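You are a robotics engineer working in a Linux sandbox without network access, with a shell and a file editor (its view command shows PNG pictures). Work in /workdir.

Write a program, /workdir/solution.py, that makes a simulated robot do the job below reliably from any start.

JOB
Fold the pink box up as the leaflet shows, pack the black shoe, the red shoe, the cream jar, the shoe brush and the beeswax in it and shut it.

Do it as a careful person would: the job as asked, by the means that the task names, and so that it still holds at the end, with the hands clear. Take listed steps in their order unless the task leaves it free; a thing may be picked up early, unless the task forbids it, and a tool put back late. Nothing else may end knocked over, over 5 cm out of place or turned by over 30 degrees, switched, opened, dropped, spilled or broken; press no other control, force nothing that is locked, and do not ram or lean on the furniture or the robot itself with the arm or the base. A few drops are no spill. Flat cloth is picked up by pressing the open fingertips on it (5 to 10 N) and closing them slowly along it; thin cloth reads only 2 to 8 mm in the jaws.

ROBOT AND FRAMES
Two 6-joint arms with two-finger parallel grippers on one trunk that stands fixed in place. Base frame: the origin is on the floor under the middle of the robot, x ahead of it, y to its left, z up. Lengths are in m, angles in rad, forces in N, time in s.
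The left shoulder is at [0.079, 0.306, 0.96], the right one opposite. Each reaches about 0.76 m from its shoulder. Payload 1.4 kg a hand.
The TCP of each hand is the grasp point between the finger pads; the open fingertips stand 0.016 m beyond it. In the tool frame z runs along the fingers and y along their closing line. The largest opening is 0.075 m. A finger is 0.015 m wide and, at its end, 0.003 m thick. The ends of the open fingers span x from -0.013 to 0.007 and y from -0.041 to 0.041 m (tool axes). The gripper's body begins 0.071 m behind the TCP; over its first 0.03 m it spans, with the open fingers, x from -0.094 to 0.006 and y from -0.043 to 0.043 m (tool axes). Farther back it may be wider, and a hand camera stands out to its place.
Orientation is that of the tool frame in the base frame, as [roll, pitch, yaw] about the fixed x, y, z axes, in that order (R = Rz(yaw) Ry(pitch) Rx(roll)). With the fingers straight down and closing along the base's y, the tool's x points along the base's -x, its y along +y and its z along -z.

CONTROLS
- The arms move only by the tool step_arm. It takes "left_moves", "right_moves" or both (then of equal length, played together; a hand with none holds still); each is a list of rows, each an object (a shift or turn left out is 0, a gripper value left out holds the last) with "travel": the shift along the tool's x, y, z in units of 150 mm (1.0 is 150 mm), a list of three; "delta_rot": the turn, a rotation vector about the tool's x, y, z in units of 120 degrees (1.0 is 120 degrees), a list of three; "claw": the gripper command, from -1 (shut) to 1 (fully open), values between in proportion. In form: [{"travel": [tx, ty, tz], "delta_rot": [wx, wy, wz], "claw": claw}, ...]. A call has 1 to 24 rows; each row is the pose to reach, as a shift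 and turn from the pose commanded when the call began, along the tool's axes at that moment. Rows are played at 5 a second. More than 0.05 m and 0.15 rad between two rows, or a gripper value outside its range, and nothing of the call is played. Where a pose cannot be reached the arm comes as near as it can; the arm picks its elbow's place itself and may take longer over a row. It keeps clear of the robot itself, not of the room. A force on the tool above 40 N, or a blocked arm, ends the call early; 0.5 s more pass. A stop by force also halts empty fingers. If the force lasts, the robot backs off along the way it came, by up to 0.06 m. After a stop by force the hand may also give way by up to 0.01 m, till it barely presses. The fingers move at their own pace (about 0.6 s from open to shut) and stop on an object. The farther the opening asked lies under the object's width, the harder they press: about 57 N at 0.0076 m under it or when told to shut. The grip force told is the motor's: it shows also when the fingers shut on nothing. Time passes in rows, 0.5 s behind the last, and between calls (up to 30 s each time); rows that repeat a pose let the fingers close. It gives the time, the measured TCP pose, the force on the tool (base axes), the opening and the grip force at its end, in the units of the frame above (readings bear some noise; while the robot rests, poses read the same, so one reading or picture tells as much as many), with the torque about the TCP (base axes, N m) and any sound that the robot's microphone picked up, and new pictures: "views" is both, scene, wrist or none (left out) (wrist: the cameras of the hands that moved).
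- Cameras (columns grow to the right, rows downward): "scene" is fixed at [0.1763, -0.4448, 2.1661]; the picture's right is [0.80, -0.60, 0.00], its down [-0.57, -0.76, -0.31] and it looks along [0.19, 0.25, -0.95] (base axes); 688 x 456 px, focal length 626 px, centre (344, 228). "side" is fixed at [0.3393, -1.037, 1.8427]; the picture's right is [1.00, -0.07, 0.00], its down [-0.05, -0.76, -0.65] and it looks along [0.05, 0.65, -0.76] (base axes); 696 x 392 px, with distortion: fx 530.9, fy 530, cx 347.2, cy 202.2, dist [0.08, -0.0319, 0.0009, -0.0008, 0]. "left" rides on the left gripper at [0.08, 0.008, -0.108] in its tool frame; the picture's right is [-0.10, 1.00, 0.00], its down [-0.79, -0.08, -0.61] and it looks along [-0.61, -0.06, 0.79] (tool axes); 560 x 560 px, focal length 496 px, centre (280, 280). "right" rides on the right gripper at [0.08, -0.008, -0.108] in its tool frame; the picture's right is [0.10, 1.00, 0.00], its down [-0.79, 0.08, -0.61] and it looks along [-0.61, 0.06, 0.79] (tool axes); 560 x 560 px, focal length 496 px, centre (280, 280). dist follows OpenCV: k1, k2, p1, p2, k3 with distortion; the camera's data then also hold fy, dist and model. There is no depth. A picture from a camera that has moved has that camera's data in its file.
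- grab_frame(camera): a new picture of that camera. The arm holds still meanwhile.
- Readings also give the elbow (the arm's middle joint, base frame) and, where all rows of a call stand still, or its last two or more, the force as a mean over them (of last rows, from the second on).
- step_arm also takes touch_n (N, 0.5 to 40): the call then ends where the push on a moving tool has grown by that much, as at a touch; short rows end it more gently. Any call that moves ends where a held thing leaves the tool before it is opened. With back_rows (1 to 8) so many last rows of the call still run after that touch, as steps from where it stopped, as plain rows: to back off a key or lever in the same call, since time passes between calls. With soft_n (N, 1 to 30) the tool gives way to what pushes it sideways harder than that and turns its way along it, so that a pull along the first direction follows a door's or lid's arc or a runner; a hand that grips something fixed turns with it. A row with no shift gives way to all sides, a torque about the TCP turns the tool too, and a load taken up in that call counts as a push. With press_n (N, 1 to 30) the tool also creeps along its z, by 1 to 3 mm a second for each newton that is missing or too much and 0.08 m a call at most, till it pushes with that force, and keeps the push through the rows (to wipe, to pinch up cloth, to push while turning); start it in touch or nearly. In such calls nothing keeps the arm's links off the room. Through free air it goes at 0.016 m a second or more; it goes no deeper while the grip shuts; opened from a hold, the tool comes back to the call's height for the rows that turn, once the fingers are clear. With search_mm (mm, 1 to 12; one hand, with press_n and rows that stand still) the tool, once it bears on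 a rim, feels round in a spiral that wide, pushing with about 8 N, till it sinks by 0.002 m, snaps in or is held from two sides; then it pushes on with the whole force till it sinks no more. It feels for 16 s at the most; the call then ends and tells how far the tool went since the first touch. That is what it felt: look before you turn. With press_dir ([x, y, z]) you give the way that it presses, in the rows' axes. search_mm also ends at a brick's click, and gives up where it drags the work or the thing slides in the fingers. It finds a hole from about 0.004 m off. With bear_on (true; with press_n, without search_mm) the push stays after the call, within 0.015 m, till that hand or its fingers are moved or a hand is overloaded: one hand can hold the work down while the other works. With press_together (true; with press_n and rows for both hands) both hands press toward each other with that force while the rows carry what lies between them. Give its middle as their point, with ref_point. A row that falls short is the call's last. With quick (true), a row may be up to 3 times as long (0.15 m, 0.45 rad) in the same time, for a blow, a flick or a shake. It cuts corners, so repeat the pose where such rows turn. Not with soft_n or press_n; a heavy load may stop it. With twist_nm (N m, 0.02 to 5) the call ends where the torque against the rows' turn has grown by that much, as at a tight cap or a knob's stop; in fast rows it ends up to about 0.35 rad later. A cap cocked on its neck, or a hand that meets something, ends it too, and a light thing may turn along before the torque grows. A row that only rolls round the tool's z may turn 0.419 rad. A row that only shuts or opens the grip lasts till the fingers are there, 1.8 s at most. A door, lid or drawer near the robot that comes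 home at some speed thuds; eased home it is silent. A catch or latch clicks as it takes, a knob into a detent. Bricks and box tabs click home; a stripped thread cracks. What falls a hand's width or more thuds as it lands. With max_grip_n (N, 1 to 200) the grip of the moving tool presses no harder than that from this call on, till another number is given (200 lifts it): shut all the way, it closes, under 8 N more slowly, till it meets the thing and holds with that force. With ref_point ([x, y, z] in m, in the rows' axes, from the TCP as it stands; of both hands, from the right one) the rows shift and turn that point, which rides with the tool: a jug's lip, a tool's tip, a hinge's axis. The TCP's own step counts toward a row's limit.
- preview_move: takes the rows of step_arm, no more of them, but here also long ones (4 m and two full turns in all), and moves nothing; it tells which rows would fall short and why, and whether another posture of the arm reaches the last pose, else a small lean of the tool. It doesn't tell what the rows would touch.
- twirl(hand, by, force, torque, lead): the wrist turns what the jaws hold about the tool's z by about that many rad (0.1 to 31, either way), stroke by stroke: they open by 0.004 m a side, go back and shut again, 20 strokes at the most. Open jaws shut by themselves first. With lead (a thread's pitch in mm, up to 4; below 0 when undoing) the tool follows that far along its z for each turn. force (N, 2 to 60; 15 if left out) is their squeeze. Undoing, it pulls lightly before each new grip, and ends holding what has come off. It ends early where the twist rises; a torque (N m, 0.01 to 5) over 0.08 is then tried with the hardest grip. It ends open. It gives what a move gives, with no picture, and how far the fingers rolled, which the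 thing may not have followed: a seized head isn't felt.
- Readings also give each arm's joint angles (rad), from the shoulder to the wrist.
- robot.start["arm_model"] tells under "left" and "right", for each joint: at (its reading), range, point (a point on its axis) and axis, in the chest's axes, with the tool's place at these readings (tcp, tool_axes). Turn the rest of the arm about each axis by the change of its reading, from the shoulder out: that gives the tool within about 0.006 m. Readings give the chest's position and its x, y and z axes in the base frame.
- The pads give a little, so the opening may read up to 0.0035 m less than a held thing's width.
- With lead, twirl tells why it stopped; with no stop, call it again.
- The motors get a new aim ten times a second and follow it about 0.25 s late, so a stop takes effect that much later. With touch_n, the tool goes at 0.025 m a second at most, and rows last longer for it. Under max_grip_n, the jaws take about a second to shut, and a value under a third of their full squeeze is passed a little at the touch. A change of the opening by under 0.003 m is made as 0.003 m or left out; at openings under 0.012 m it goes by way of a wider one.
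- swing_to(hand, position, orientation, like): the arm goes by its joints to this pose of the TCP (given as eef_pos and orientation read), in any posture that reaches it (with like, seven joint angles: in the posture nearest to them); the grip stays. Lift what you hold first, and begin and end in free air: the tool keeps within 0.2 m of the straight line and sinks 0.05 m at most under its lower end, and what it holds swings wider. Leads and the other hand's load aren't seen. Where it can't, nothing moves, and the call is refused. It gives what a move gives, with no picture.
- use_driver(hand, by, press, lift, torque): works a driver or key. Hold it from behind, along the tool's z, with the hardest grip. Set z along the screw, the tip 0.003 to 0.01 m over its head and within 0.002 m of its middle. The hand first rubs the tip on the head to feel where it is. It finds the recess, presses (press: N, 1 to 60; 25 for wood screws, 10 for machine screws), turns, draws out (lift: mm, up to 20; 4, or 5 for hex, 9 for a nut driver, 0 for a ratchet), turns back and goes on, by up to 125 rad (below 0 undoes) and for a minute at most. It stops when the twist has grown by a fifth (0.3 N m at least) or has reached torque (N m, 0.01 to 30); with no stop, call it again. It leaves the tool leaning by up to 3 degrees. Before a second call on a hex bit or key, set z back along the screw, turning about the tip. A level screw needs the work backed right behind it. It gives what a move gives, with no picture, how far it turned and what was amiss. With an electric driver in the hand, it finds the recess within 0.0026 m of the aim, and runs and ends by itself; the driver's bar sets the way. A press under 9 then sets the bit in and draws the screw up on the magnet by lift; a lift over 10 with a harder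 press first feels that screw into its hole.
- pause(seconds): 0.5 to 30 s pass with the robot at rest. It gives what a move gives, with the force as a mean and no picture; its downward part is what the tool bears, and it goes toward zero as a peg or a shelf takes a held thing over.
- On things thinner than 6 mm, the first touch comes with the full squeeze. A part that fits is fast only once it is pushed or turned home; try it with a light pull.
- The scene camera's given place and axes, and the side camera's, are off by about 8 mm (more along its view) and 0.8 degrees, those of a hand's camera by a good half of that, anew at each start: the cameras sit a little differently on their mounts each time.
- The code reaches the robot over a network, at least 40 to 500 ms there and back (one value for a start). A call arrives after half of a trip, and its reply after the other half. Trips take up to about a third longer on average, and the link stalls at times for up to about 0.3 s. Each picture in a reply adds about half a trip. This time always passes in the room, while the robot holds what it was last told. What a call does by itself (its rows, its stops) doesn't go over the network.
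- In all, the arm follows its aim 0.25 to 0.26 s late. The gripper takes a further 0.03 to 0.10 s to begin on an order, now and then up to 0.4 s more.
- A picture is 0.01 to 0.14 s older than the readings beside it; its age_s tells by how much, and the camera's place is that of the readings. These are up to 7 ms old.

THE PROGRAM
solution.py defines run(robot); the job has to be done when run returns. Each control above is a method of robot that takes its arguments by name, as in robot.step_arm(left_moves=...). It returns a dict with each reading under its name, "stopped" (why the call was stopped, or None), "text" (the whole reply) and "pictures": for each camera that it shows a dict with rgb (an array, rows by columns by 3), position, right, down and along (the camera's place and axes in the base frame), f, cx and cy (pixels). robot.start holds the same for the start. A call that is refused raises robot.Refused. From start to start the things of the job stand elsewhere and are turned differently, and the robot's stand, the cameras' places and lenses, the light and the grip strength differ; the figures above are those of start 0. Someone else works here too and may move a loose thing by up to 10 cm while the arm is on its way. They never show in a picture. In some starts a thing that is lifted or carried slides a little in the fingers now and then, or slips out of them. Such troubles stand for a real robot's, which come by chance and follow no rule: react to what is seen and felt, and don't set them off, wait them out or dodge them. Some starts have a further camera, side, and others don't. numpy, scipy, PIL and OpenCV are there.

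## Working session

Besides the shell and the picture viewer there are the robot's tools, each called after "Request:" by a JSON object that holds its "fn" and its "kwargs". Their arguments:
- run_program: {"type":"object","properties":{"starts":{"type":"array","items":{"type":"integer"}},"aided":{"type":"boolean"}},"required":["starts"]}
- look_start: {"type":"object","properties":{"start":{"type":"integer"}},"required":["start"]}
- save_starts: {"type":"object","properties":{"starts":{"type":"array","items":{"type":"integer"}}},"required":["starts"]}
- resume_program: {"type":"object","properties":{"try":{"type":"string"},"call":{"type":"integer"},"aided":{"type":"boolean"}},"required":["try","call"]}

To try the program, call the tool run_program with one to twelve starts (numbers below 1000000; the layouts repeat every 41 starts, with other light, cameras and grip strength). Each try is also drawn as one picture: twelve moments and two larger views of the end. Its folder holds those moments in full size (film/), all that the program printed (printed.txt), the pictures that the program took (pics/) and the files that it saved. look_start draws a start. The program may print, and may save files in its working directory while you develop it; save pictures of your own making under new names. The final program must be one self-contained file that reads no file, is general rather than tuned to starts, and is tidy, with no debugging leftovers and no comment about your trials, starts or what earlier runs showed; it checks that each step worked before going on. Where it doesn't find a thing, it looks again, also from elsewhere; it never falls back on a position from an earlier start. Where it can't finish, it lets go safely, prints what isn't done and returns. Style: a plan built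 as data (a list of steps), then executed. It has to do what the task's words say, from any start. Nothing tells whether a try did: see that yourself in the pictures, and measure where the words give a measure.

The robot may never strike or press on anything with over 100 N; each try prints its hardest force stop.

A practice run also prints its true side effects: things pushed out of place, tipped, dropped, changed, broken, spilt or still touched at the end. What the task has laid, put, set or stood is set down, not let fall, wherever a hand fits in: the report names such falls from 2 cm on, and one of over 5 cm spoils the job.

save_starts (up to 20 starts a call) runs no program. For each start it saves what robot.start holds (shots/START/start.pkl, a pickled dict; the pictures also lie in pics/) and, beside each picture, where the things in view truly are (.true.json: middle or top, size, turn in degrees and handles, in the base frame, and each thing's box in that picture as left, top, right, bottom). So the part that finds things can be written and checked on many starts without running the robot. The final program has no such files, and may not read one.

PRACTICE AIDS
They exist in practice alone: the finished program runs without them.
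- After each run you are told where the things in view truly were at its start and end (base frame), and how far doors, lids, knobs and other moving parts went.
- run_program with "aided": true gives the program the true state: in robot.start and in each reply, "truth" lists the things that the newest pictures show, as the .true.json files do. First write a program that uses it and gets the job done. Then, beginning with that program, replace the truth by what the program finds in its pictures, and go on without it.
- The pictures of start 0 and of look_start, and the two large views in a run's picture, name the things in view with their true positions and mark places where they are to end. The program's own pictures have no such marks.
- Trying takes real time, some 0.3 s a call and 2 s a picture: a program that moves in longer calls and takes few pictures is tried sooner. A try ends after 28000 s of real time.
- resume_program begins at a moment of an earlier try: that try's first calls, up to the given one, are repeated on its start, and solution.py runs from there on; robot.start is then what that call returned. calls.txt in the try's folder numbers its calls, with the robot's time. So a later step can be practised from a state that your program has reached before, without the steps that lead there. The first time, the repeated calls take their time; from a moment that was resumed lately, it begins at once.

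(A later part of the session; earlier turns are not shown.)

```bash
cd /workdir && python3 - <<'E'
from ed import *
sub('f_plan.py','''        over = Pose(shift(z=8) @ on_top, 0.0)
        return [over, over, Pose(on_top), *[Pose(on_top, 0.0, (0, 0, -11))] * 3, over, Pose(over.tool, self.at(0).gap)]
''','''        opened, shut = (Pose(shift(z=8) @ on_top, gap) for gap in (self.at(0).gap, 0.0))
        return [opened, shut, shut, Pose(on_top), *[Pose(on_top, 0.0, (0, 0, -11))] * 3, shut, opened, opened]
''')
sub('h_pack.py','''class Space:
''','''class Drag(Hold):
    """Shut fingertips press on a thing that cannot be taken where it lies, and draw it toward the table's middle."""

    def drawn(self, height, share=0.0):
        return self.at(height, share).moved(shift(*60 * self.frame[:3, 0]))

    def outline(self):
        return [self.at(HOVER), self.at(35), self.at(5), self.drawn(5), self.drawn(HOVER)]


def ways_out(cell, name):
    x, y, _ = place_of(cell.things[name])
    drags = Ways([Drag((6, 0), roll, lean, (2, 0, -3), 0.0) for roll in range(0, 360, 30) for lean in range(-45, 46, 15)], NOTHING)
    frame = box_at(x, y, bearing(380 - x, -y / 3))
    options = [(room - drag.cost, [drag.given(arm, frame)])
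               for arm in cell.arms.values() for drag, room, _ in drags.open_to(arm, frame, cell.obstacles(name))]
    return max(options, key=lambda option: option[0], default=(0, []))[1]


def draw_out(cell, name, drag):
    arm = drag.arm
    park(cell, OTHER[arm.hand])
    travel(arm, drag.at(HOVER))
    arm.move(drag.at(40))
    arm.settle(1.5)
    for height in range(THINGS[name][2] - 3, 0, -4):
        arm.move(drag.at(height), step=6)
        show(("drag", height), drag)
        if arm.push()[2] < -2:
            break
    arm.move(drag.at(height, 1), drag.drawn(height, 1), step=6)
    show("drawn", drag)
    arm.move(drag.drawn(height), drag.drawn(HOVER), step=12)
    survey(cell)


class Space:
''')
sub('h_pack.py','''    for name in crowding:
        ways = ways_aside(cell, name, space)
''','''    for name in crowding:
        if not Transfers(cell, name, cell.obstacles(name)).options:
            for drag in ways_out(cell, name):
                draw_out(cell, name, drag)
        ways = ways_aside(cell, name, space)
''')
sub('k_run.py','''        inside = np.r_[surface''','''        if not transfers.options:
            drags = ways_out(cell, self.name)
            return lambda box, least: (EASY, drags)
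        inside = np.r_[surface''')
sub('k_run.py','''        transfer(cell, self.name, *ways)
        survey(cell)
''','''        (draw_out if isinstance(ways[0], Drag) else transfer)(cell, self.name, *ways)
        survey(cell)
''')
sub('h_pack.py','''    arm.move(drag.drawn(height), drag.drawn(HOVER), step=12)
    survey(cell)
''','''    arm.move(drag.drawn(height), drag.drawn(HOVER), step=12)
    cell.things[name] = shift(*45 * drag.frame[:3, 0]) @ cell.things[name]
''')
sub('h_pack.py','''                draw_out(cell, name, drag)
''','''                draw_out(cell, name, drag)
                survey(cell)
''')
E
python3 - <<'E'
from ck import *
import glob
call=int(sorted(glob.glob('runs/107_start160/ck_*.pkl'))[0][-8:-4])
cell=load(107,160,call)
name='red shoe'
w=ways_out(cell,name); print(w, w and (w[0].arm.hand, w[0].cost, w[0].at(0).tool[:3,2], w[0].at(0).tool[:3,0]))
x,y,_=place_of(cell.things[name])
drags = Ways([Drag((6, 0), roll, lean, (2, 0, -3), 0.0) for roll in range(0, 360, 30) for lean in range(-45, 46, 15)], NOTHING)
for arm in cell.arms.values(): print(arm.hand,[(round(float(r)),d.cost) for d,r,_ in drags.open_to(arm,box_at(x,y,bearing(380-x,-y/3)),cell.obstacles(name))][:8])
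E
V=1 python3 dryrun.py 37 | cut -c1-150 | head -70
```

```text
[<vdev.Drag object at 0x7f878cbeb4d0>] ('left', 2.0, array([-0.5,  0.1, -0.9]), array([-0.8,  0.2,  0.5]))
left [(9, 2.0), (9, 2.0), (8, 1.0), (7, 1.0), (6, 1.0), (4, 1.0), (1, 0.0), (1, 0.0)]
right [(5, 2.0)]
== STAGE 0 calibrate the arms
near 157 left 305 box [ 335. -160.    8.] {'bla': [361, 240, 28], 'red': [190, 173, 96], 'cre': [437, -371, -124], 'sho': [439, -516, 7], 'bee': [238,
== STAGE 1 fold up the sides
== station [ 300. -105.  -75.] 2.32
== leg [ 335. -160.    8.] [ 300. -105.  -75.] 18 of 18 [(array([-95., 130.]), 0), (array([142.,  88.]), 15)]
== DO left side score 20 at [ 300. -105.  -75.] SideStroke l{sense-1, along0, pitch20} Hold r{}
== DO right side score 18 at [ 300. -105.  -75.] SideStroke r{sense1, along0, pitch0} Hold l{}
== DO left side score 14 at [ 300. -105.  -75.] Clamp r{sense-1, along0, pitch0}
== DO right side score 14 at [ 300. -105.  -75.] Clamp r{sense1, along0, pitch0}
== STAGE 2 fold the four ears in
== DO left back ear score 22 at [ 300. -105.  -75.] Grip l{pitch105, sense1, ahead0} Hold r{}
== station [ 370.  -15. -180.] 2.39
== leg [ 300. -105.  -75.] [ 370.  -15. -180.] 30 of 30 right
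== DO right front ear score 19 at [ 370.  -15. -180.] Grip l{pitch75, sense1, ahead50} Hold r{}
== DO right back ear score 19 at [ 370.  -15. -180.] Grip r{pitch-90, sense-1, ahead50} Hold l{}
== DO left front ear score 16 at [ 370.  -15. -180.] Grip l{pitch-75, sense1, ahead0} Hold r{}
== STAGE 3 fold the front wall up, over and into its slots
== DO front wall score 13 at [ 370.  -15. -180.] Roll l{sense-1, along0, pitch10} Hold r{}
== STAGE 4 raise the back wall with the lid
== DO back wall score 22 at [ 370.  -15. -180.] LidStroke r{sense1, along-60, pitch0} FrontPinch l{}
== STAGE 5 fold the lid's wings in
== station [430.   15.  127.5] 0.18
== leg [ 370.  -15. -180.] [430.   15.  127.5] 12 of 12 left
== DO left wing score 13 at [430.   15.  127.5] Grip r{pitch-40, sense-1, ahead0} FrontPinch l{}
== station [430.   5.  75.] 0.23
== leg [430.   15.  127.5] [430.   5.  75.] 12 of 12 left
== DO right wing score 13 at [430.   5.  75.] Grip l{pitch40, sense1, ahead0} FrontPinch r{}
== STAGE 6 fold the lid's flap in
== station [430.    0.   22.5] 0.67
== leg [430.   5.  75.] [430.    0.   22.5] 12 of 12 right
== DO lid flap score 19 at [430.    0.   22.5] Grip l{pitch30, sense1, ahead25} FrontPinch r{}
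== STAGE 7 pack the things
== aside black shoe -2 left [361. 240.  28.] [291. 246.  60.]
== DO cream jar score 22 at [430.    0.   22.5] Grasp r{}(0, 0, 0) c0 Grasp r{}(0, 0, 0) c4
== aside black shoe -2 left [361. 240.  28.] [291. 246.  60.]
== DO shoe brush score 17 at [430.    0.   22.5] Grasp r{}(0, 0, 0) c0 Grasp r{}(0, 0, 0) c4
== aside black shoe -2 left [361. 240.  28.] [291. 246.  60.]
== DO beeswax score 15 at [430.    0.   22.5] Grasp r{}(0, 0, 0) c0 Grasp r{}(0, 0, 0) c4
== aside black shoe -2 left [361. 240.  28.] [291. 246.  60.]
== DO black shoe score 12 at [430.    0.   22.5] Grasp l{}(0, 15, 0) c12 Grasp l{}(0, 15, 0) c5
Setback: the arms cannot reach what is to be done
      at easiest_first:2589 expect:56
Setback: the arms cannot reach what is to be done
      at easiest_first:2589 expect:56
== station [410.   40.   22.5] 0.32
== leg [430.    0.   22.5] [410.   40.   22.5] 4 of 4 left
Setback: the arms cannot reach what is to be done
      at easiest_first:2589 expect:56
Setback: the arms cannot reach what is to be done
      at easiest_first:2589 expect:56
Setback: there is no place for the box at which the arms can go on
      at easiest_first:2585 choose_station:2567 expect:56
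Setback: there is no place for the box at which the arms can go on
      at easiest_first:2585 choose_station:2567 expect:56
Setback: there is no place for the box at which the arms can go on
      at easiest_first:2585 choose_station:2567 expect:56
Setback: there is no place for the box at which the arms can go on
      at easiest_first:2585 choose_station:2567 expect:56
Setback: there is no place for the box at which the arms can go on
      at easiest_first:2585 choose_station:2567 expect:56
Not done: pack the things; shut the lid
37 Not done: pack the things; shut the lid | calls 365 cpu 71 legs 6 aside 4 setbacks 9 long 0 scores 20 18 14 14 22 19 19 16 13 22 13 13 19 22 17 15 
```

```bash
cd /workdir && cat > t_hope.py <<'E'
import sys; sys.argv=['x']
__name__='m'
exec(open('dryrun.py').read())
for n in range(41):
    R.n=n; R.start=pickle.load(open(f'/workdir/shots/{n}/start.pkl','rb')); cell=Cell(R()); truth_world(cell,n)
    for name in THINGS:
        t=Transfers(cell,name,cell.obstacles(name))
        raw=t.hope-t.allowance
        if raw<6: _print(n,name,place_of(cell.things[name]),'raw %.0f'%raw,'room %.0f'%max([r for a,b,_ in t.options for r,p in b.values()],default=-1),flush=True)
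E
time python3 t_hope.py
```

```text
21 red shoe [195. 190. 101.] raw -9 room 7
25 black shoe [ 669.  199. -101.] raw 5 room 22
37 red shoe [190. 173.  96.] raw -21 room 6
real	0m4.587s
user	0m4.146s
sys	0m0.556s
```

```bash
cd /workdir && python3 - <<'E'
from ed import *
sub('h_pack.py','''        self.hope, self.options, self.easy = self.hope + self.allowance, [], False
''','''        self.hemmed_in = self.hope < (-np.inf if name in cell.put_aside else -12) or not any(found.values())
        self.hope, self.options, self.easy = self.hope + self.allowance, [], False
''')
sub('h_pack.py','if not Transfers(cell, name, cell.obstacles(name)).options:','if Transfers(cell, name, cell.obstacles(name)).hemmed_in:')
sub('h_pack.py','''@ cell.things[name]
''','''@ cell.things[name]
    cell.put_aside.add(name)
''')
sub('k_run.py','''        if not transfers.options:
            drags = ways_out(cell, self.name)
''','''        drags = ways_out(cell, self.name) if transfers.hemmed_in else []
        if drags:
''')
E
V=1 python3 dryrun.py 37 | cut -c1-150 | tail -12; (./alldry.sh > /dev/null 2>&1 &); grep -c . v/alldry.txt
```

```text
Setback: there is no place for the box at which the arms can go on
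      at easiest_first:2587 choose_station:2569 expect:56
Setback: there is no place for the box at which the arms can go on
      at easiest_first:2587 choose_station:2569 expect:56
Setback: there is no place for the box at which the arms can go on
      at easiest_first:2587 choose_station:2569 expect:56
Setback: there is no place for the box at which the arms can go on
      at easiest_first:2587 choose_station:2569 expect:56
Setback: there is no place for the box at which the arms can go on
      at easiest_first:2587 choose_station:2569 expect:56
Not done: pack the things; shut the lid
37 Not done: pack the things; shut the lid | calls 380 cpu 49 legs 6 aside 4 setbacks 8 long 0 scores 20 18 14 14 22 19 19 16 13 22 13 13 19 22 17 15 
41
```

```bash
cd /workdir && cat v/alldry.txt | tail -60 && ps aux | grep dryrun | head -5 && cat alldry.sh mk.sh
```

```text
0 The box is folded, packed and shut. | calls 457 cpu 23 legs 9 aside 5 setbacks 0 long 0 scores 20 17 14 14 18 16 19 19 13 20 13 13 19 22 15 15 12 17 15 17
1 The box is folded, packed and shut. | calls 432 cpu 23 legs 7 aside 1 setbacks 0 long 0 scores 20 18 14 14 22 18 20 16 13 22 13 13 19 22 13 15 18 13 18
agent    18204  0.0  0.0   3660  2368 ?        S    18:05   0:00 xargs -P2 -I{} sh -c timeout 150 python3 dryrun.py {} || echo {} TIMEOUT
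agent    18219  0.0  0.1   5260  4116 ?        S    18:06   0:00 sh -c timeout 150 python3 dryrun.py 2 || echo 2 TIMEOUT
agent    18220  0.0  0.0   7696  3236 ?        S    18:06   0:00 timeout 150 python3 dryrun.py 2
agent    18222  0.0  0.1   5260  4164 ?        S    18:06   0:00 sh -c timeout 150 python3 dryrun.py 3 || echo 3 TIMEOUT
#!/bin/bash
cd /workdir; export OMP_NUM_THREADS=1
seq ${1:-0} ${2:-40} | xargs -P2 -I{} sh -c 'timeout 150 python3 dryrun.py {} || echo {} TIMEOUT' > v/alldry.txt
sort -n v/alldry.txt | sed 's/The box is folded, packed and shut./ok/' | cut -c1-150
#!/bin/bash
# ./mk.sh X.py [checkpoint.pkl ...]
cd /workdir; cat src/*.py dev.py $(echo $1 | tr , " ") > solution.py; shift
if [ -n "$1" ]; then echo "DEV.resume = []" >> solution.py; fi
for c in "$@"; do echo "DEV.resume.append('$(base64 -w0 $c)')" >> solution.py; python3 -c "import pickle;print('$c call',pickle.load(open('$c','rb'))['calls'])"; done
python3 -m py_compile solution.py
```

```bash
cd /workdir && wc -l src/*.py && cat src/k_run.py
```

```text
   257 src/a_geom.py
    98 src/b_box.py
   219 src/c_arm.py
   295 src/d_see.py
   126 src/d_things.py
   217 src/e_start.py
   198 src/f_plan.py
   438 src/g_fold.py
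   254 src/h_pack.py
   167 src/i_move.py
   176 src/j_shut.py
   194 src/k_run.py
  2639 total
# ---------------------------------------------------------------- the plan

EASY, POOR, PATIENCE = 12.5, 4.0, 8         # scores of ways, and setbacks that one stage may have


class Fold:
    """A step that turns a crease, and maybe others along with it, to some angle at least. It may need another step first."""

    def __init__(self, name, ways, act, least, after=None, along=()):
        self.name, self.ways, self.act, self.least, self.after, self.creases = name, ways, act, least, after, (name, *along)

    def done(self, cell):
        return min(map(cell.world.angle, self.creases)) >= self.least

    def ready(self, cell):
        return self.after is None or self.after.done(cell)

    def planner(self, cell):
        return functools.partial(arrange, cell, self.ways(cell.world.angles(), self.name))

    def perform(self, cell, ways):
        make_room(cell, Space(cell, [], [pose for way in ways for pose in way.outline()]))
        self.act(cell, self.name, *ways)
        survey(cell)
        expect(self.done(cell), f"the {self.name} did not stay folded")


class Crease(Fold):
    """A fold that keeps only if it has once been led far past its place."""

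    def done(self, cell):
        return self.name in cell.creased and super().done(cell)


class Pack:
    """A step that puts a thing into the box. One that lies out of easy reach is brought nearer first."""

    def __init__(self, name):
        self.name = name

    def done(self, cell):
        return self.name in cell.packed

    def ready(self, cell):
        return self.name in cell.things

    def planner(self, cell):
        if not self.ready(cell):
            return lambda box, least: (least, [])
        transfers = Transfers(cell, self.name, cell.obstacles(self.name))
        drags = ways_out(cell, self.name) if transfers.hemmed_in else []
        if drags:
            return lambda box, least: (EASY, drags)
        inside = np.r_[surface(cell.world.angles()), cell.contents()]
        handy = transfers.easy or self.name in cell.put_aside
        nearer = functools.cache(lambda: ways_aside(cell, self.name, Space(cell, [])))

        def plan(box, least):
            score, ways = transfers.best(slots(cell, self.name, box)[0], np.r_[cell.fixtures, apply(box, inside)], least, 12)
            return (score, ways) if (score > EASY and not transfers.allowance) or handy or not nearer() else (EASY, nearer())

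        return plan

    def perform(self, cell, ways):
        (draw_out if isinstance(ways[0], Drag) else transfer)(cell, self.name, *ways)
        survey(cell)


class Calibrate:
    """A step that gives an arm its bearings, and with it the camera over the table."""

    def __init__(self, hand):
        self.hand = hand

    def done(self, cell):
        return cell.arms[self.hand].calibrated

    def perform(self, cell):
        survey(cell, surroundings=True)
        calibrate(cell, self.hand)
        survey(cell, surroundings=True)


def setbacks_at(cell, box):
    return sum((apart(box, other) < (35, 20)).all() for other in cell.setbacks)


def choose_station(cell, planners):
    """The pose of the box at which the open steps are easiest, allowing for what it takes to get it there."""
    here, points = cell.world.box(), surface(cell.world.angles(), lowest=0)[::2]
    things = [cKDTree(apply(pose, thing_points(name))) for name, pose in cell.things.items()]
    routes, best = Routes(cell), [-np.inf, None]

    def cost(box):
        way, overhang = apart(box, here), -cell.inside_table(apply(box, SLABS["base"])).min()
        in_the_way = sum(thing.query(apply(box, points), distance_upper_bound=30)[0].min() < 30 for thing in things)
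        moving = 0.15 + way[0] / 1000 + way[1] / 300 + 0.1 * in_the_way
        lid_away = max(box[0, 1], 0)
        return moving * (box is not here) + max(overhang, 0) / 300 + 0.5 * lid_away + 0.15 * setbacks_at(cell, box) ** 2

    def consider(boxes):
        for its_cost, box in sorted(zip(map(cost, boxes), boxes), key=lambda option: option[0]):
            worth, feasible = len(planners) - its_cost, False
            for step, planner in planners.items():
                if worth <= best[0]:
                    break
                score, ways = planner(box, POOR)
                worth -= 1 - min((score - POOR) / 12, 1) ** 2
                feasible |= bool(ways) and step.ready(cell)
            else:
                if feasible and worth > best[0] and (box is here or routes.to(box) is not None):
                    best[:] = worth, box

    def with_room(places):
        boxes = box_at(*places.T)
        return list(boxes[box_room(cell, boxes) > 15])

    consider([here] + with_room(grid(range(300, 501, 40), range(-120, 121, 60), range(-180, 180, 30))))
    if best[0] < 0.35:
        consider(with_room(grid(range(260, 521, 20), range(-240, 241, 40), range(-180, 180, 15))))
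    for steps in ((20, 30, 15), (10, 15, 7.5)):
        if best[1] is not None and best[1] is not here:
            consider(with_room(place_of(best[1]) + grid(*[(-each, 0, each) for each in steps])))
    expect(best[1] is not None, "there is no place for the box at which the arms can go on")
    print("== station", place_of(best[1]), "%.2f" % best[0])  #D
    return best[1]


def in_turn(cell, steps):
    steps[0].perform(cell)


def easiest_first(cell, steps):
    """Do one of a stage's open steps, after moving the box if none is easy where it is."""
    def best_here():
        options = [(*planner(cell.world.box(), 0.0), step) for step, planner in planners.items() if step.ready(cell)]
        return max(options, key=lambda option: min(option[0], EASY + 4), default=(0, [], None))

    planners, cell.station = {step: step.planner(cell) for step in steps}, cell.world.box()
    score, ways, step = best_here()
    if score < EASY or setbacks_at(cell, cell.station) > 1:
        cell.station = choose_station(cell, planners)
        bring_box(cell, cell.station)
        planners = {step: step.planner(cell) for step in steps}
        score, ways, step = best_here()
    expect(ways, "the arms cannot reach what is to be done")
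    note(step, score, ways)  #D
    step.perform(cell, ways)


LIFTS = [Fold(f"{end} side", lift_side_ways, lift_side, 25) for end in ENDS]
PLAN = [
    ("calibrate the arms", in_turn, [Calibrate(hand) for hand in HANDS]),
    ("fold up the sides", easiest_first, LIFTS + [Crease(lift.name, bend_side_ways, bend_side, 72, after=lift) for lift in LIFTS]),
    ("fold the four ears in", easiest_first,
     [Crease(f"{end} {which} ear", ear_ways, turn_flap, 70) for which in ("front", "back") for end in ENDS]),
    ("fold the front wall up, over and into its slots", easiest_first, [Fold("front wall", roll_ways, roll_front, 75, along=["inner wall"])]),
    ("raise the back wall with the lid", easiest_first, [Fold("back wall", raise_lid_ways, raise_lid, 20)]),
    ("fold the lid's wings in", easiest_first, [Crease(f"{end} wing", wing_ways, turn_flap, 75) for end in ENDS]),
    ("fold the lid's flap in", easiest_first, [Crease("lid flap", flap_ways, turn_flap, 45)]),
    ("pack the things", easiest_first, [Pack(name) for name in THINGS]),
    ("shut the lid", easiest_first, [Fold("lid", shut_ways, shut_lid, 80, along=["back wall"])]),
]


def finish(cell, advance, steps):
    """Work at a stage till all its steps are seen to be done, or patience runs out. Tells which."""
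    cell.setbacks, troubles = [], (Stuck, cell.robot.Refused)
    for _ in range(len(steps) + PATIENCE):
        if all(step.done(cell) for step in steps):
            break
        try:
            advance(cell, [step for step in steps if not step.done(cell)])
        except troubles as trouble:
            print("Setback:", trouble)
            cell.setbacks.append(cell.station)
            withdraw(cell)
            with contextlib.suppress(*troubles):
                survey(cell)
    return all(step.done(cell) for step in steps)


def run(robot):
    cell = Cell(robot)
    cell = begin(robot)  #D
    for index, (title, advance, steps) in enumerate(PLAN):
        if skip(cell, index, title): continue  #D
        if not finish(cell, advance, steps):
            withdraw(cell)
            print("Not done:", "; ".join(stage[0] for stage in PLAN[index:]))
            return
    print("The box is folded, packed and shut.")
```

```bash
cd /workdir && cat src/h_pack.py && cat dryrun.py
```

```text
# ---------------------------------------------------------------- handling the things

SLOTS = {"black shoe": (47, -24, 0), "red shoe": (47, 32, 0), "cream jar": (-82, -20, 0),
         "shoe brush": (-62, 40, 0), "beeswax": (-35, -20, 90)}
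HOVER = 80.0


class Grasp(Way):
    """The jaws take a thing across, pitched along it. If they come skewed or tilted, they turn it their way as they shut."""

    def __init__(self, name, across, pitch, along, skew=0, tilt=0, play=15):
        long, wide, high = THINGS[name]
        self.frame, self.kind = np.eye(4), (across % 180 * (long > wide), pitch, along)
        self.width = long if abs(sin(across)) > 0.9 else wide
        self.gap = min(self.width / cos(skew) + 2 * play, OPEN)
        spot = shift(z=max(high / 2, 14, 12 + self.gap / 2 * abs(sin(tilt)))) @ rz(across) @ shift(along)
        hand = DOWN @ ry(pitch) @ shift(z=10 - TIP)
        self.held, self.turn = spot @ hand, rz(skew) @ spot @ rx(tilt) @ hand
        self.cost = abs(pitch) / 10 + abs(skew) / 4 + abs(tilt) / 3 + abs(along) / 6 + (15 - play) / 4 + (self.width > wide)

    def at(self, height, gap):
        return Pose(self.frame @ shift(z=height) @ self.turn, gap)

    def outline(self):
        return [self.at(height, self.gap) for height in (HOVER, 35, 0)]


@functools.cache
def grasps(name, plain):
    """The ways to pick a thing up, plain or of all kinds, and the ways to set it down."""
    long, wide, _ = THINGS[name]
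    turns = range(0, 360, 30 if long == wide else 90 if long < 60 else 180)
    choices = list(itertools.product(turns, range(-45, 46, 15), (0,) if plain or long < 60 else (0, -long // 5, long // 5)))
    skews = (0,) if long == wide else (0, -15, 15, -30, 30)
    manners = itertools.product(skews, (0,) if plain else (0, -12, 12, -24, 24), (15,) if plain else (15, 5))
    picks = [Grasp(name, *choice, *manner) for manner in manners for choice in choices]
    return Ways(picks, NOTHING), [Grasp(name, *choice, play=1) for choice in choices]


class Transfers:
    """The ways in which either hand can pick a thing up, to choose from for a goal."""

    def __init__(self, cell, name, obstacles):
        for plain in (True, False):
            picks, places = grasps(name, plain)
            found = {arm: picks.open_to(arm, cell.things[name], obstacles, -3 if plain else 4) for arm in cell.arms.values()}
            self.hope = max((room - pick.cost for options in found.values() for pick, room, _ in options), default=-np.inf)
            if self.hope > 8:
                break
        self.allowance = np.clip(8 - self.hope, 0, 30)      # a thing that is hard to take is taken all the same
        self.hemmed_in = self.hope < (-np.inf if name in cell.put_aside else -12) or not any(found.values())
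        self.hope, self.options, self.easy = self.hope + self.allowance, [], False
        for arm, options in found.items():
            best = {pick.kind: (room, pick.given(arm, cell.things[name])) for pick, room, _ in reversed(options)}
            if best:
                self.options.append((arm, best, Ways([place for place in places if place.kind in best], NOTHING)))
            self.easy |= plain and any(abs(pick.kind[1]) <= 15 and room > 7 for room, pick in best.values())

    def best(self, goal, obstacles, least, spare):
        """The best score above the least, and the pick and the place that have it."""
        best = least, []
        for arm, picks, places in self.options:
            for place, room, _ in places.open_to(arm, goal, obstacles, spare):
                its_room, pick = picks[place.kind]
                score = min(min(room, its_room) - pick.cost + self.allowance, room)
                if score > best[0]:
                    best = score, [pick, place.given(arm, goal)]
        return best


def look_for(cell, view, name, expected):
    """A thing's pose near where it is expected, turned as little from that as can be. A grazing view tells nothing."""
    score, seen = see_thing(view, cell.world, name, [expected[:2, 3]], 26, expected[2, 3] - TABLE)
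    print("  look", name, "%.2f" % score, None if seen is None else place_of(seen) - place_of(expected), "%.0f" % steepness(cell.world.camera(view)[:3, 3], expected[:3, 3]))  #D
    if score > LIKELY[name] and steepness(cell.world.camera(view)[:3, 3], expected[:3, 3]) > 38:
        return shift(*seen[:3, 3]) @ rz(place_of(expected)[2] + wrap(place_of(seen)[2] - place_of(expected)[2], min(LOOKS[name][3], 180)))


def aim_at(cell, view, name, pick):
    """Make sure that the thing still lies where the pick expects it, and let the pick follow it."""
    seen = look_for(cell, view, name, pick.frame)
    if seen is None:
        del cell.things[name]
    else:
        cell.things[name] = seen
    expect(seen is not None and (apart(seen, pick.frame) < (20, 20)).all(), f"the {name} is not where it was")
    pick.frame = seen


def pick_up(cell, name, pick):
    arm = pick.arm
    park(cell, OTHER[arm.hand])
    aim_at(cell, peek(arm, apply(pick.frame, (0, 0, 15)), pick.at(HOVER, OPEN).tool), name, pick)
    travel(arm, pick.at(HOVER, pick.gap))
    arm.move(pick.at(45, pick.gap))
    if steepness(apply(arm.tool(), EYE), pick.frame[:3, 3]) > 45:
        aim_at(cell, cell.look(arm.hand), name, pick)
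        arm.move(pick.at(40, pick.gap))
    arm.settle(1.5)
    arm.move(pick.at(0, pick.gap), step=12)
    show("astride", pick)
    expect(pick.miss()[2] < 6, f"the fingers came down on the {name}")
    arm.move(*[pick.at(0, 0.0)] * 7, max_grip_n=20)
    show("gripped", pick)
    expect(0.68 * pick.width < arm.gap() < pick.width + 9, f"the {name} is not between the jaws")
    arm.load = apply(inverse(pick.held), thing_points(name))
    arm.move(pick.at(15, 0.0), pick.at(50, 0.0), step=15, holding=True)


def set_down(cell, name, place):
    """Lower the thing to its place, allowing for how it has slid in the jaws. Tells whether it is seen to lie there."""
    arm, goal = place.arm, place.frame
    travel(arm, place.at(50, 0.0))
    arm.settle(1.5)
    expect(arm.gap() > 10, f"the {name} slipped from the jaws")
    held = arm.tool() @ inverse(place.held)
    held = box_at(*place_of(held)) @ shift(z=held[2, 3] - TABLE)
    seen = look_for(cell, cell.look(arm.hand), name, held)
    if seen is not None:
        slid, turned = apply(inverse(arm.tool()), seen[:3, 3]) - apply(inverse(arm.tool()), held[:3, 3]), apart(seen, held)[1]
        if abs(slid[1]) < 5 and turned < 16 and max(length(slid), turned) > 3:
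            place.frame = goal @ inverse(seen) @ held
    cell.things[name] = goal
    arm.move(place.at(40, 0.0), place.at(10, 0.0), place.at(-2, 0.0), step=10, holding=True)
    show("down", place)
    expect(place.miss()[2] < 13, f"the {name} did not come down to its place")
    gap = arm.gap() + 10
    arm.move(*[place.at(-1, gap)] * 3, max_grip_n=200)
    arm.load = None
    arm.move(place.at(35, gap), place.at(HOVER, gap), step=15)
    seen = look_for(cell, cell.look(arm.hand), name, goal)
    if seen is not None and (apart(seen, goal) < (20, 25)).all():
        cell.things[name] = seen
        return True
    return False


def slots(cell, name, box):
    """A thing's places in the box: one, or two while it is empty. At the first the shoes lie to the left."""
    ends = [np.sign(pose[0, 3] * SLOTS[other][0]) for other, pose in cell.packed.items()][:1]
    x, y, yaw = SLOTS[name]
    return [box @ shift(x * end, y, CARD) @ rz(yaw) for end in ends or np.copysign(1, box[1, 0]) * np.array([1, -1])]


def take_stock(cell):
    """Count as packed what lies in the folded box, near enough to its place there."""
    box = cell.world.box()
    for name, pose in list(cell.things.items()) if cell.world.angle("inner wall") > 80 else ():
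        if any((apart(pose, slot, min(LOOKS[name][3], 180)) < (22, 28)).all() for slot in slots(cell, name, box)):
            cell.packed[name] = shift(z=CARD) @ inverse(box) @ box_at(*place_of(cell.things.pop(name)))


def transfer(cell, name, pick, place):
    """Take a thing into the box or to another place on the table; if it will not go there, take it back."""
    pick_up(cell, name, pick)
    del cell.things[name]
    try:
        if set_down(cell, name, place):
            take_stock(cell)
    except (Stuck, cell.robot.Refused):
        cell.things.pop(name, None)
        if pick.arm.load is not None and pick.arm.gap() > 10:
            set_down(cell, name, pick)
        raise
    cell.put_aside.add(name)


class Drag(Hold):
    """Shut fingertips press on a thing that cannot be taken where it lies, and draw it toward the table's middle."""

    def drawn(self, height, share=0.0):
        return self.at(height, share).moved(shift(*60 * self.frame[:3, 0]))

    def outline(self):
        return [self.at(HOVER), self.at(35), self.at(5), self.drawn(5), self.drawn(HOVER)]


def ways_out(cell, name):
    x, y, _ = place_of(cell.things[name])
    drags = Ways([Drag((6, 0), roll, lean, (2, 0, -3), 0.0) for roll in range(0, 360, 30) for lean in range(-45, 46, 15)], NOTHING)
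    frame = box_at(x, y, bearing(380 - x, -y / 3))
    options = [(room - drag.cost, [drag.given(arm, frame)])
               for arm in cell.arms.values() for drag, room, _ in drags.open_to(arm, frame, cell.obstacles(name))]
    return max(options, key=lambda option: option[0], default=(0, []))[1]


def draw_out(cell, name, drag):
    arm = drag.arm
    park(cell, OTHER[arm.hand])
    travel(arm, drag.at(HOVER))
    arm.move(drag.at(40))
    arm.settle(1.5)
    for height in range(THINGS[name][2] - 3, 0, -4):
        arm.move(drag.at(height), step=6)
        show(("drag", height), drag)
        if arm.push()[2] < -2:
            break
    arm.move(drag.at(height, 1), drag.drawn(height, 1), step=6)
    show("drawn", drag)
    arm.move(drag.drawn(height), drag.drawn(HOVER), step=12)
    cell.things[name] = shift(*45 * drag.frame[:3, 0]) @ cell.things[name]
    cell.put_aside.add(name)


class Space:
    """The part of the table that the box and the hands are going to need."""

    def __init__(self, cell, boxes, poses=()):
        points = surface(cell.world.angles(), lowest=0)
        floor = np.r_[points[points[:, 2] < 50, :2], grid(range(-100, 101, 25), range(-50, 51, 25))]
        floor = apply(np.array([cell.world.box(), *boxes]), np.c_[floor, np.zeros(len(floor))])[..., :2]
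        self.floor, self.poses = cKDTree(floor.reshape(-1, 2)), stack(poses) if poses else None

    def room(self, points):
        """How much room a thing, given as points, leaves."""
        room = self.floor.query(points[:, :2])[0].min() - 14
        return room if self.poses is None else min(room, hand_clearance(self.poses.tool, self.poses.gap, points).min() - 6)


def ways_aside(cell, name, space):
    """The pick and place that take a thing out of a space: far from the table's middle, but in easy reach."""
    obstacles = cell.obstacles(name)
    goals = box_at(*grid(np.arange(cell.near_edge + 34, 600, 25), np.arange(cell.left_edge - 34, -600, -25), range(0, 180, 30)).T)
    points = apply(goals, thing_points(name)[::3])
    crowding = np.maximum(45 - cKDTree(obstacles).query(points, distance_upper_bound=50)[0].min(1), 0)
    reach = np.min([length(goals[:, :2, 3] - foot[:2, 3]) for foot in FOOT.values()], 0)
    costs = np.maximum(400 - length(goals[:, :2, 3] - (390, 0)), 0) / 15 + crowding / 4 + np.maximum(abs(reach - 340) - 120, 0) / 8
    usable = (cell.inside_table(points).min(1) > 8) & (crowding < 25) & (space.floor.query(points[..., :2], distance_upper_bound=30)[0].min(1) > 24)
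    transfers, best = Transfers(cell, name, obstacles), (-np.inf, [])
    for i in sorted(np.flatnonzero(usable), key=costs.__getitem__):
        if min(transfers.hope, 14) - costs[i] <= best[0]:
            break
        if space.room(points[i]) > 10:
            score, ways = transfers.best(goals[i], obstacles, max(best[0] + costs[i], 0), -10)
            best = max(best, (min(score, 14) - costs[i] if ways else -np.inf, ways), key=lambda option: option[0])
    if best[1]: print("== aside", name, "%.0f" % best[0], best[1][0].arm.hand, place_of(cell.things[name]), place_of(best[1][1].frame))  #D
    return best[1]


def make_room(cell, space):
    """Put aside what lies in a space; tells whether anything did."""
    rooms = {name: space.room(apply(pose, thing_points(name))) for name, pose in cell.things.items()}
    crowding = sorted((name for name in rooms if rooms[name] < 0), key=rooms.get, reverse=True)
    for name in crowding:
        if Transfers(cell, name, cell.obstacles(name)).hemmed_in:
            for drag in ways_out(cell, name):
                draw_out(cell, name, drag)
                survey(cell)
        ways = ways_aside(cell, name, space)
        expect(ways, f"there is no place to put the {name} aside")
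        transfer(cell, name, *ways)
    return bool(crowding)


# python3 dryrun.py N [N...]: the whole plan against an ideal robot, with the surroundings seen in saved start N
import json, pickle, sys, time, os, traceback
src = ''.join(open('/workdir/src/' + f).read() for f in sorted(os.listdir('/workdir/src')) if f.endswith('.py')) + open('/workdir/dev.py').read()
open('/tmp/dry_src.py', 'w').write(src); exec(compile(src, '/tmp/dry_src.py', 'exec'))
verbose = os.environ.get('V')
class R:
    class Refused(Exception): pass
_rp = Arm.read_pose
Arm.read_pose = lambda s: forward(s.hand, s.plan(s.goal)[0]) if hasattr(s, 'trim') else _rp(s)
Arm.gap = lambda s: max(s.goal.gap, 2) if hasattr(s, 'trim') else 75
Arm.push = lambda s: s.goal.force
Arm.resume0 = Arm.resume
def _res(s):
    if not hasattr(s, 'trim'): s.resume0()
Arm.resume = _res
def fake(s, name, **a):
    DEV.calls += 1; s.clicks += 2 * (a.get('max_grip_n') == 15)
    for k in ('left_moves', 'right_moves'):
        last = np.eye(4)
        for m in a.get(k, []):
            p = nudge(np.r_[np.array(m['travel'])*150, np.array(m['delta_rot'])*120]); d = inverse(last) @ p; last = p
            if not (np.linalg.norm(d[:3,3]) < 50 and np.linalg.norm(turn_of(d)) < 8.59): LOG.append('ROW TOO LONG %s %s %s' % (d[:3,3], turn_of(d), [f.name for f in traceback.extract_stack()[-6:-1]]))
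    return dict(stopped=None, text='')
Cell.call = fake
LOG = []
def print(*a):
    if not str(a[0]).startswith((' ', 'CHECK')): LOG.append(' '.join(map(str, a)))
def truth_world(cell, n):
    T = {t['name']: t for t in json.load(open(f'/workdir/shots/{n}/pics/000_scene.true.json'))['things']}
    cell.near_edge, cell.left_edge, leaf, _ = pickle.load(open('/workdir/v/layouts.pkl', 'rb'))[int(n) if int(n) != 37 else 1]
    b = T['pink box inside']; cell.world.state[:3] = b['top'][0] * 1000, b['top'][1] * 1000, b['yaw']
    lasts = [(cell.near_edge + x, cell.left_edge + y) for x in (135, 280) for y in (-902, -990, -1075)]
    cell.fixtures = np.concatenate([apply(box_at(*leaf), LEAFLET)] + [apply(box_at(*l, 0), grid(range(-40, 41, 10), range(-24, 25, 8), (2, 28, 55))) for l in (lasts[:3] + lasts[4:])])
    for k in THINGS:
        t = T[k]; cell.things[k] = box_at(*(np.array(t['centre'][:2]) * 1000), t['yaw'] + (0 if t['size'][0] >= t['size'][1] else 90))
    cell.look = lambda c: None
def survey(cell, surroundings=False):
    if not len(cell.fixtures):
        truth_world(cell, R.n)
        LOG.append('near %.0f left %.0f box %s %s' % (cell.near_edge, cell.left_edge, cell.world.state[:3], {n[:3]: np.round(place_of(p)).astype(int).tolist() for n, p in cell.things.items()}))
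    park(cell); take_stock(cell)
def calibrate(cell, hand):
    for p in calibration_views(cell, hand, 14)[:7]: travel(cell.arms[hand], p)
    cell.arms[hand].calibrated = True
check_box = show = checkpoint = lambda *a: None
Sweep.feel_lid0 = Sweep.feel_lid
Sweep.feel_lid = lambda s, lean=45: (s.feel_lid0()[0] - 0.19 * length(s.arm.push()), s.feel_lid0()[1])
_shut = shut_lid
def _s(cell, *a):
    _shut(cell, *a); cell.world.set_angle('lid', 90, 1); cell.world.set_angle('back wall', 90, 1)
PLAN[-1][2][0].act = _s
find_box = lambda *a: None
World.card_share = lambda *a: 1
look_for = lambda cell, view, name, expected: expected
def expect(c, t):
    if not c and any(k in t for k in ('no place', 'no way', 'cannot')): raise Stuck(t)
_withdraw = withdraw
def withdraw(cell):
    e = sys.exc_info()[2]
    if e: LOG.append('      at ' + ' '.join('%s:%d' % (f.name, f.lineno) for f in traceback.extract_tb(e)[2:]))
    for a in cell.arms.values(): a.load = None
    _withdraw(cell)
for n in sys.argv[1:] if __name__ == '__main__' else ():
    R.n = n; R.start = pickle.load(open(f'/workdir/shots/{n}/start.pkl', 'rb')); LOG.clear(); DEV.calls = DEV.stage = 0
    t = time.time()
    try: run(R())
    except Exception: LOG.append(traceback.format_exc())
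    open(f'/workdir/v/dry_{n}.txt', 'w').write('\n'.join(LOG) + '\n')
    if verbose: _print('\n'.join(LOG))
    sc = [int(l.split('score ')[1].split()[0]) for l in LOG if l.startswith('== DO')]
    _print(n, LOG[-1][:60].strip(), '| calls', DEV.calls, 'cpu %.0f' % (time.time()-t), 'legs', sum('== leg' in l for l in LOG), 'aside', sum('== aside' in l for l in LOG), 'setbacks', sum('Setback' in l for l in LOG), 'long', sum('TOO LONG' in l for l in LOG), 'scores', *sc, flush=True)
```

```bash
cd /workdir && grep -n "==\|Setback\|Not done" v/dry_37.txt | cut -c1-220 | tail -40
```

```text
13:== leg [ 300. -105.  -75.] [ 370.  -15. -180.] 30 of 30 right
14:== DO right front ear score 19 at [ 370.  -15. -180.] Grip l{pitch75, sense1, ahead50} Hold r{}
15:== DO right back ear score 19 at [ 370.  -15. -180.] Grip r{pitch-90, sense-1, ahead50} Hold l{}
16:== DO left front ear score 16 at [ 370.  -15. -180.] Grip l{pitch-75, sense1, ahead0} Hold r{}
17:== STAGE 3 fold the front wall up, over and into its slots
18:== DO front wall score 13 at [ 370.  -15. -180.] Roll l{sense-1, along0, pitch10} Hold r{}
19:== STAGE 4 raise the back wall with the lid
20:== DO back wall score 22 at [ 370.  -15. -180.] LidStroke r{sense1, along-60, pitch0} FrontPinch l{}
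21:== STAGE 5 fold the lid's wings in
22:== station [430.   15.  127.5] 0.18
23:== leg [ 370.  -15. -180.] [430.   15.  127.5] 12 of 12 left
24:== DO left wing score 13 at [430.   15.  127.5] Grip r{pitch-40, sense-1, ahead0} FrontPinch l{}
25:== station [430.   5.  75.] 0.23
26:== leg [430.   15.  127.5] [430.   5.  75.] 12 of 12 left
27:== DO right wing score 13 at [430.   5.  75.] Grip l{pitch40, sense1, ahead0} FrontPinch r{}
28:== STAGE 6 fold the lid's flap in
29:== station [430.    0.   22.5] 0.67
30:== leg [430.   5.  75.] [430.    0.   22.5] 12 of 12 right
31:== DO lid flap score 19 at [430.    0.   22.5] Grip l{pitch30, sense1, ahead25} FrontPinch r{}
32:== STAGE 7 pack the things
33:== aside black shoe -2 left [361. 240.  28.] [291. 246.  60.]
34:== DO cream jar score 22 at [430.    0.   22.5] Grasp r{}(0, 0, 0) c0 Grasp r{}(0, 0, 0) c4
35:== aside black shoe -2 left [361. 240.  28.] [291. 246.  60.]
36:== DO shoe brush score 17 at [430.    0.   22.5] Grasp r{}(0, 0, 0) c0 Grasp r{}(0, 0, 0) c4
37:== aside black shoe -2 left [361. 240.  28.] [291. 246.  60.]
38:== DO beeswax score 15 at [430.    0.   22.5] Grasp r{}(0, 0, 0) c0 Grasp r{}(0, 0, 0) c4
39:== aside black shoe -2 left [361. 240.  28.] [291. 246.  60.]
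40:== DO black shoe score 12 at [430.    0.   22.5] Grasp l{}(0, 15, 0) c12 Grasp l{}(0, 15, 0) c5
41:== station [410.  -15.   22.5] -0.16
42:== leg [430.    0.   22.5] [410.  -15.   22.5] 3 of 3 right
43:== DO black shoe score 5 at [410.  -15.   22.5] Grasp l{}(0, 0, 0) c0 Grasp l{}(0, 0, 0) c4
44:Setback: there is no place for the box at which the arms can go on
46:Setback: there is no place for the box at which the arms can go on
48:Setback: there is no place for the box at which the arms can go on
50:Setback: there is no place for the box at which the arms can go on
52:Setback: there is no place for the box at which the arms can go on
54:Setback: there is no place for the box at which the arms can go on
56:Setback: there is no place for the box at which the arms can go on
58:Setback: there is no place for the box at which the arms can go on
60:Not done: pack the things; shut the lid
```

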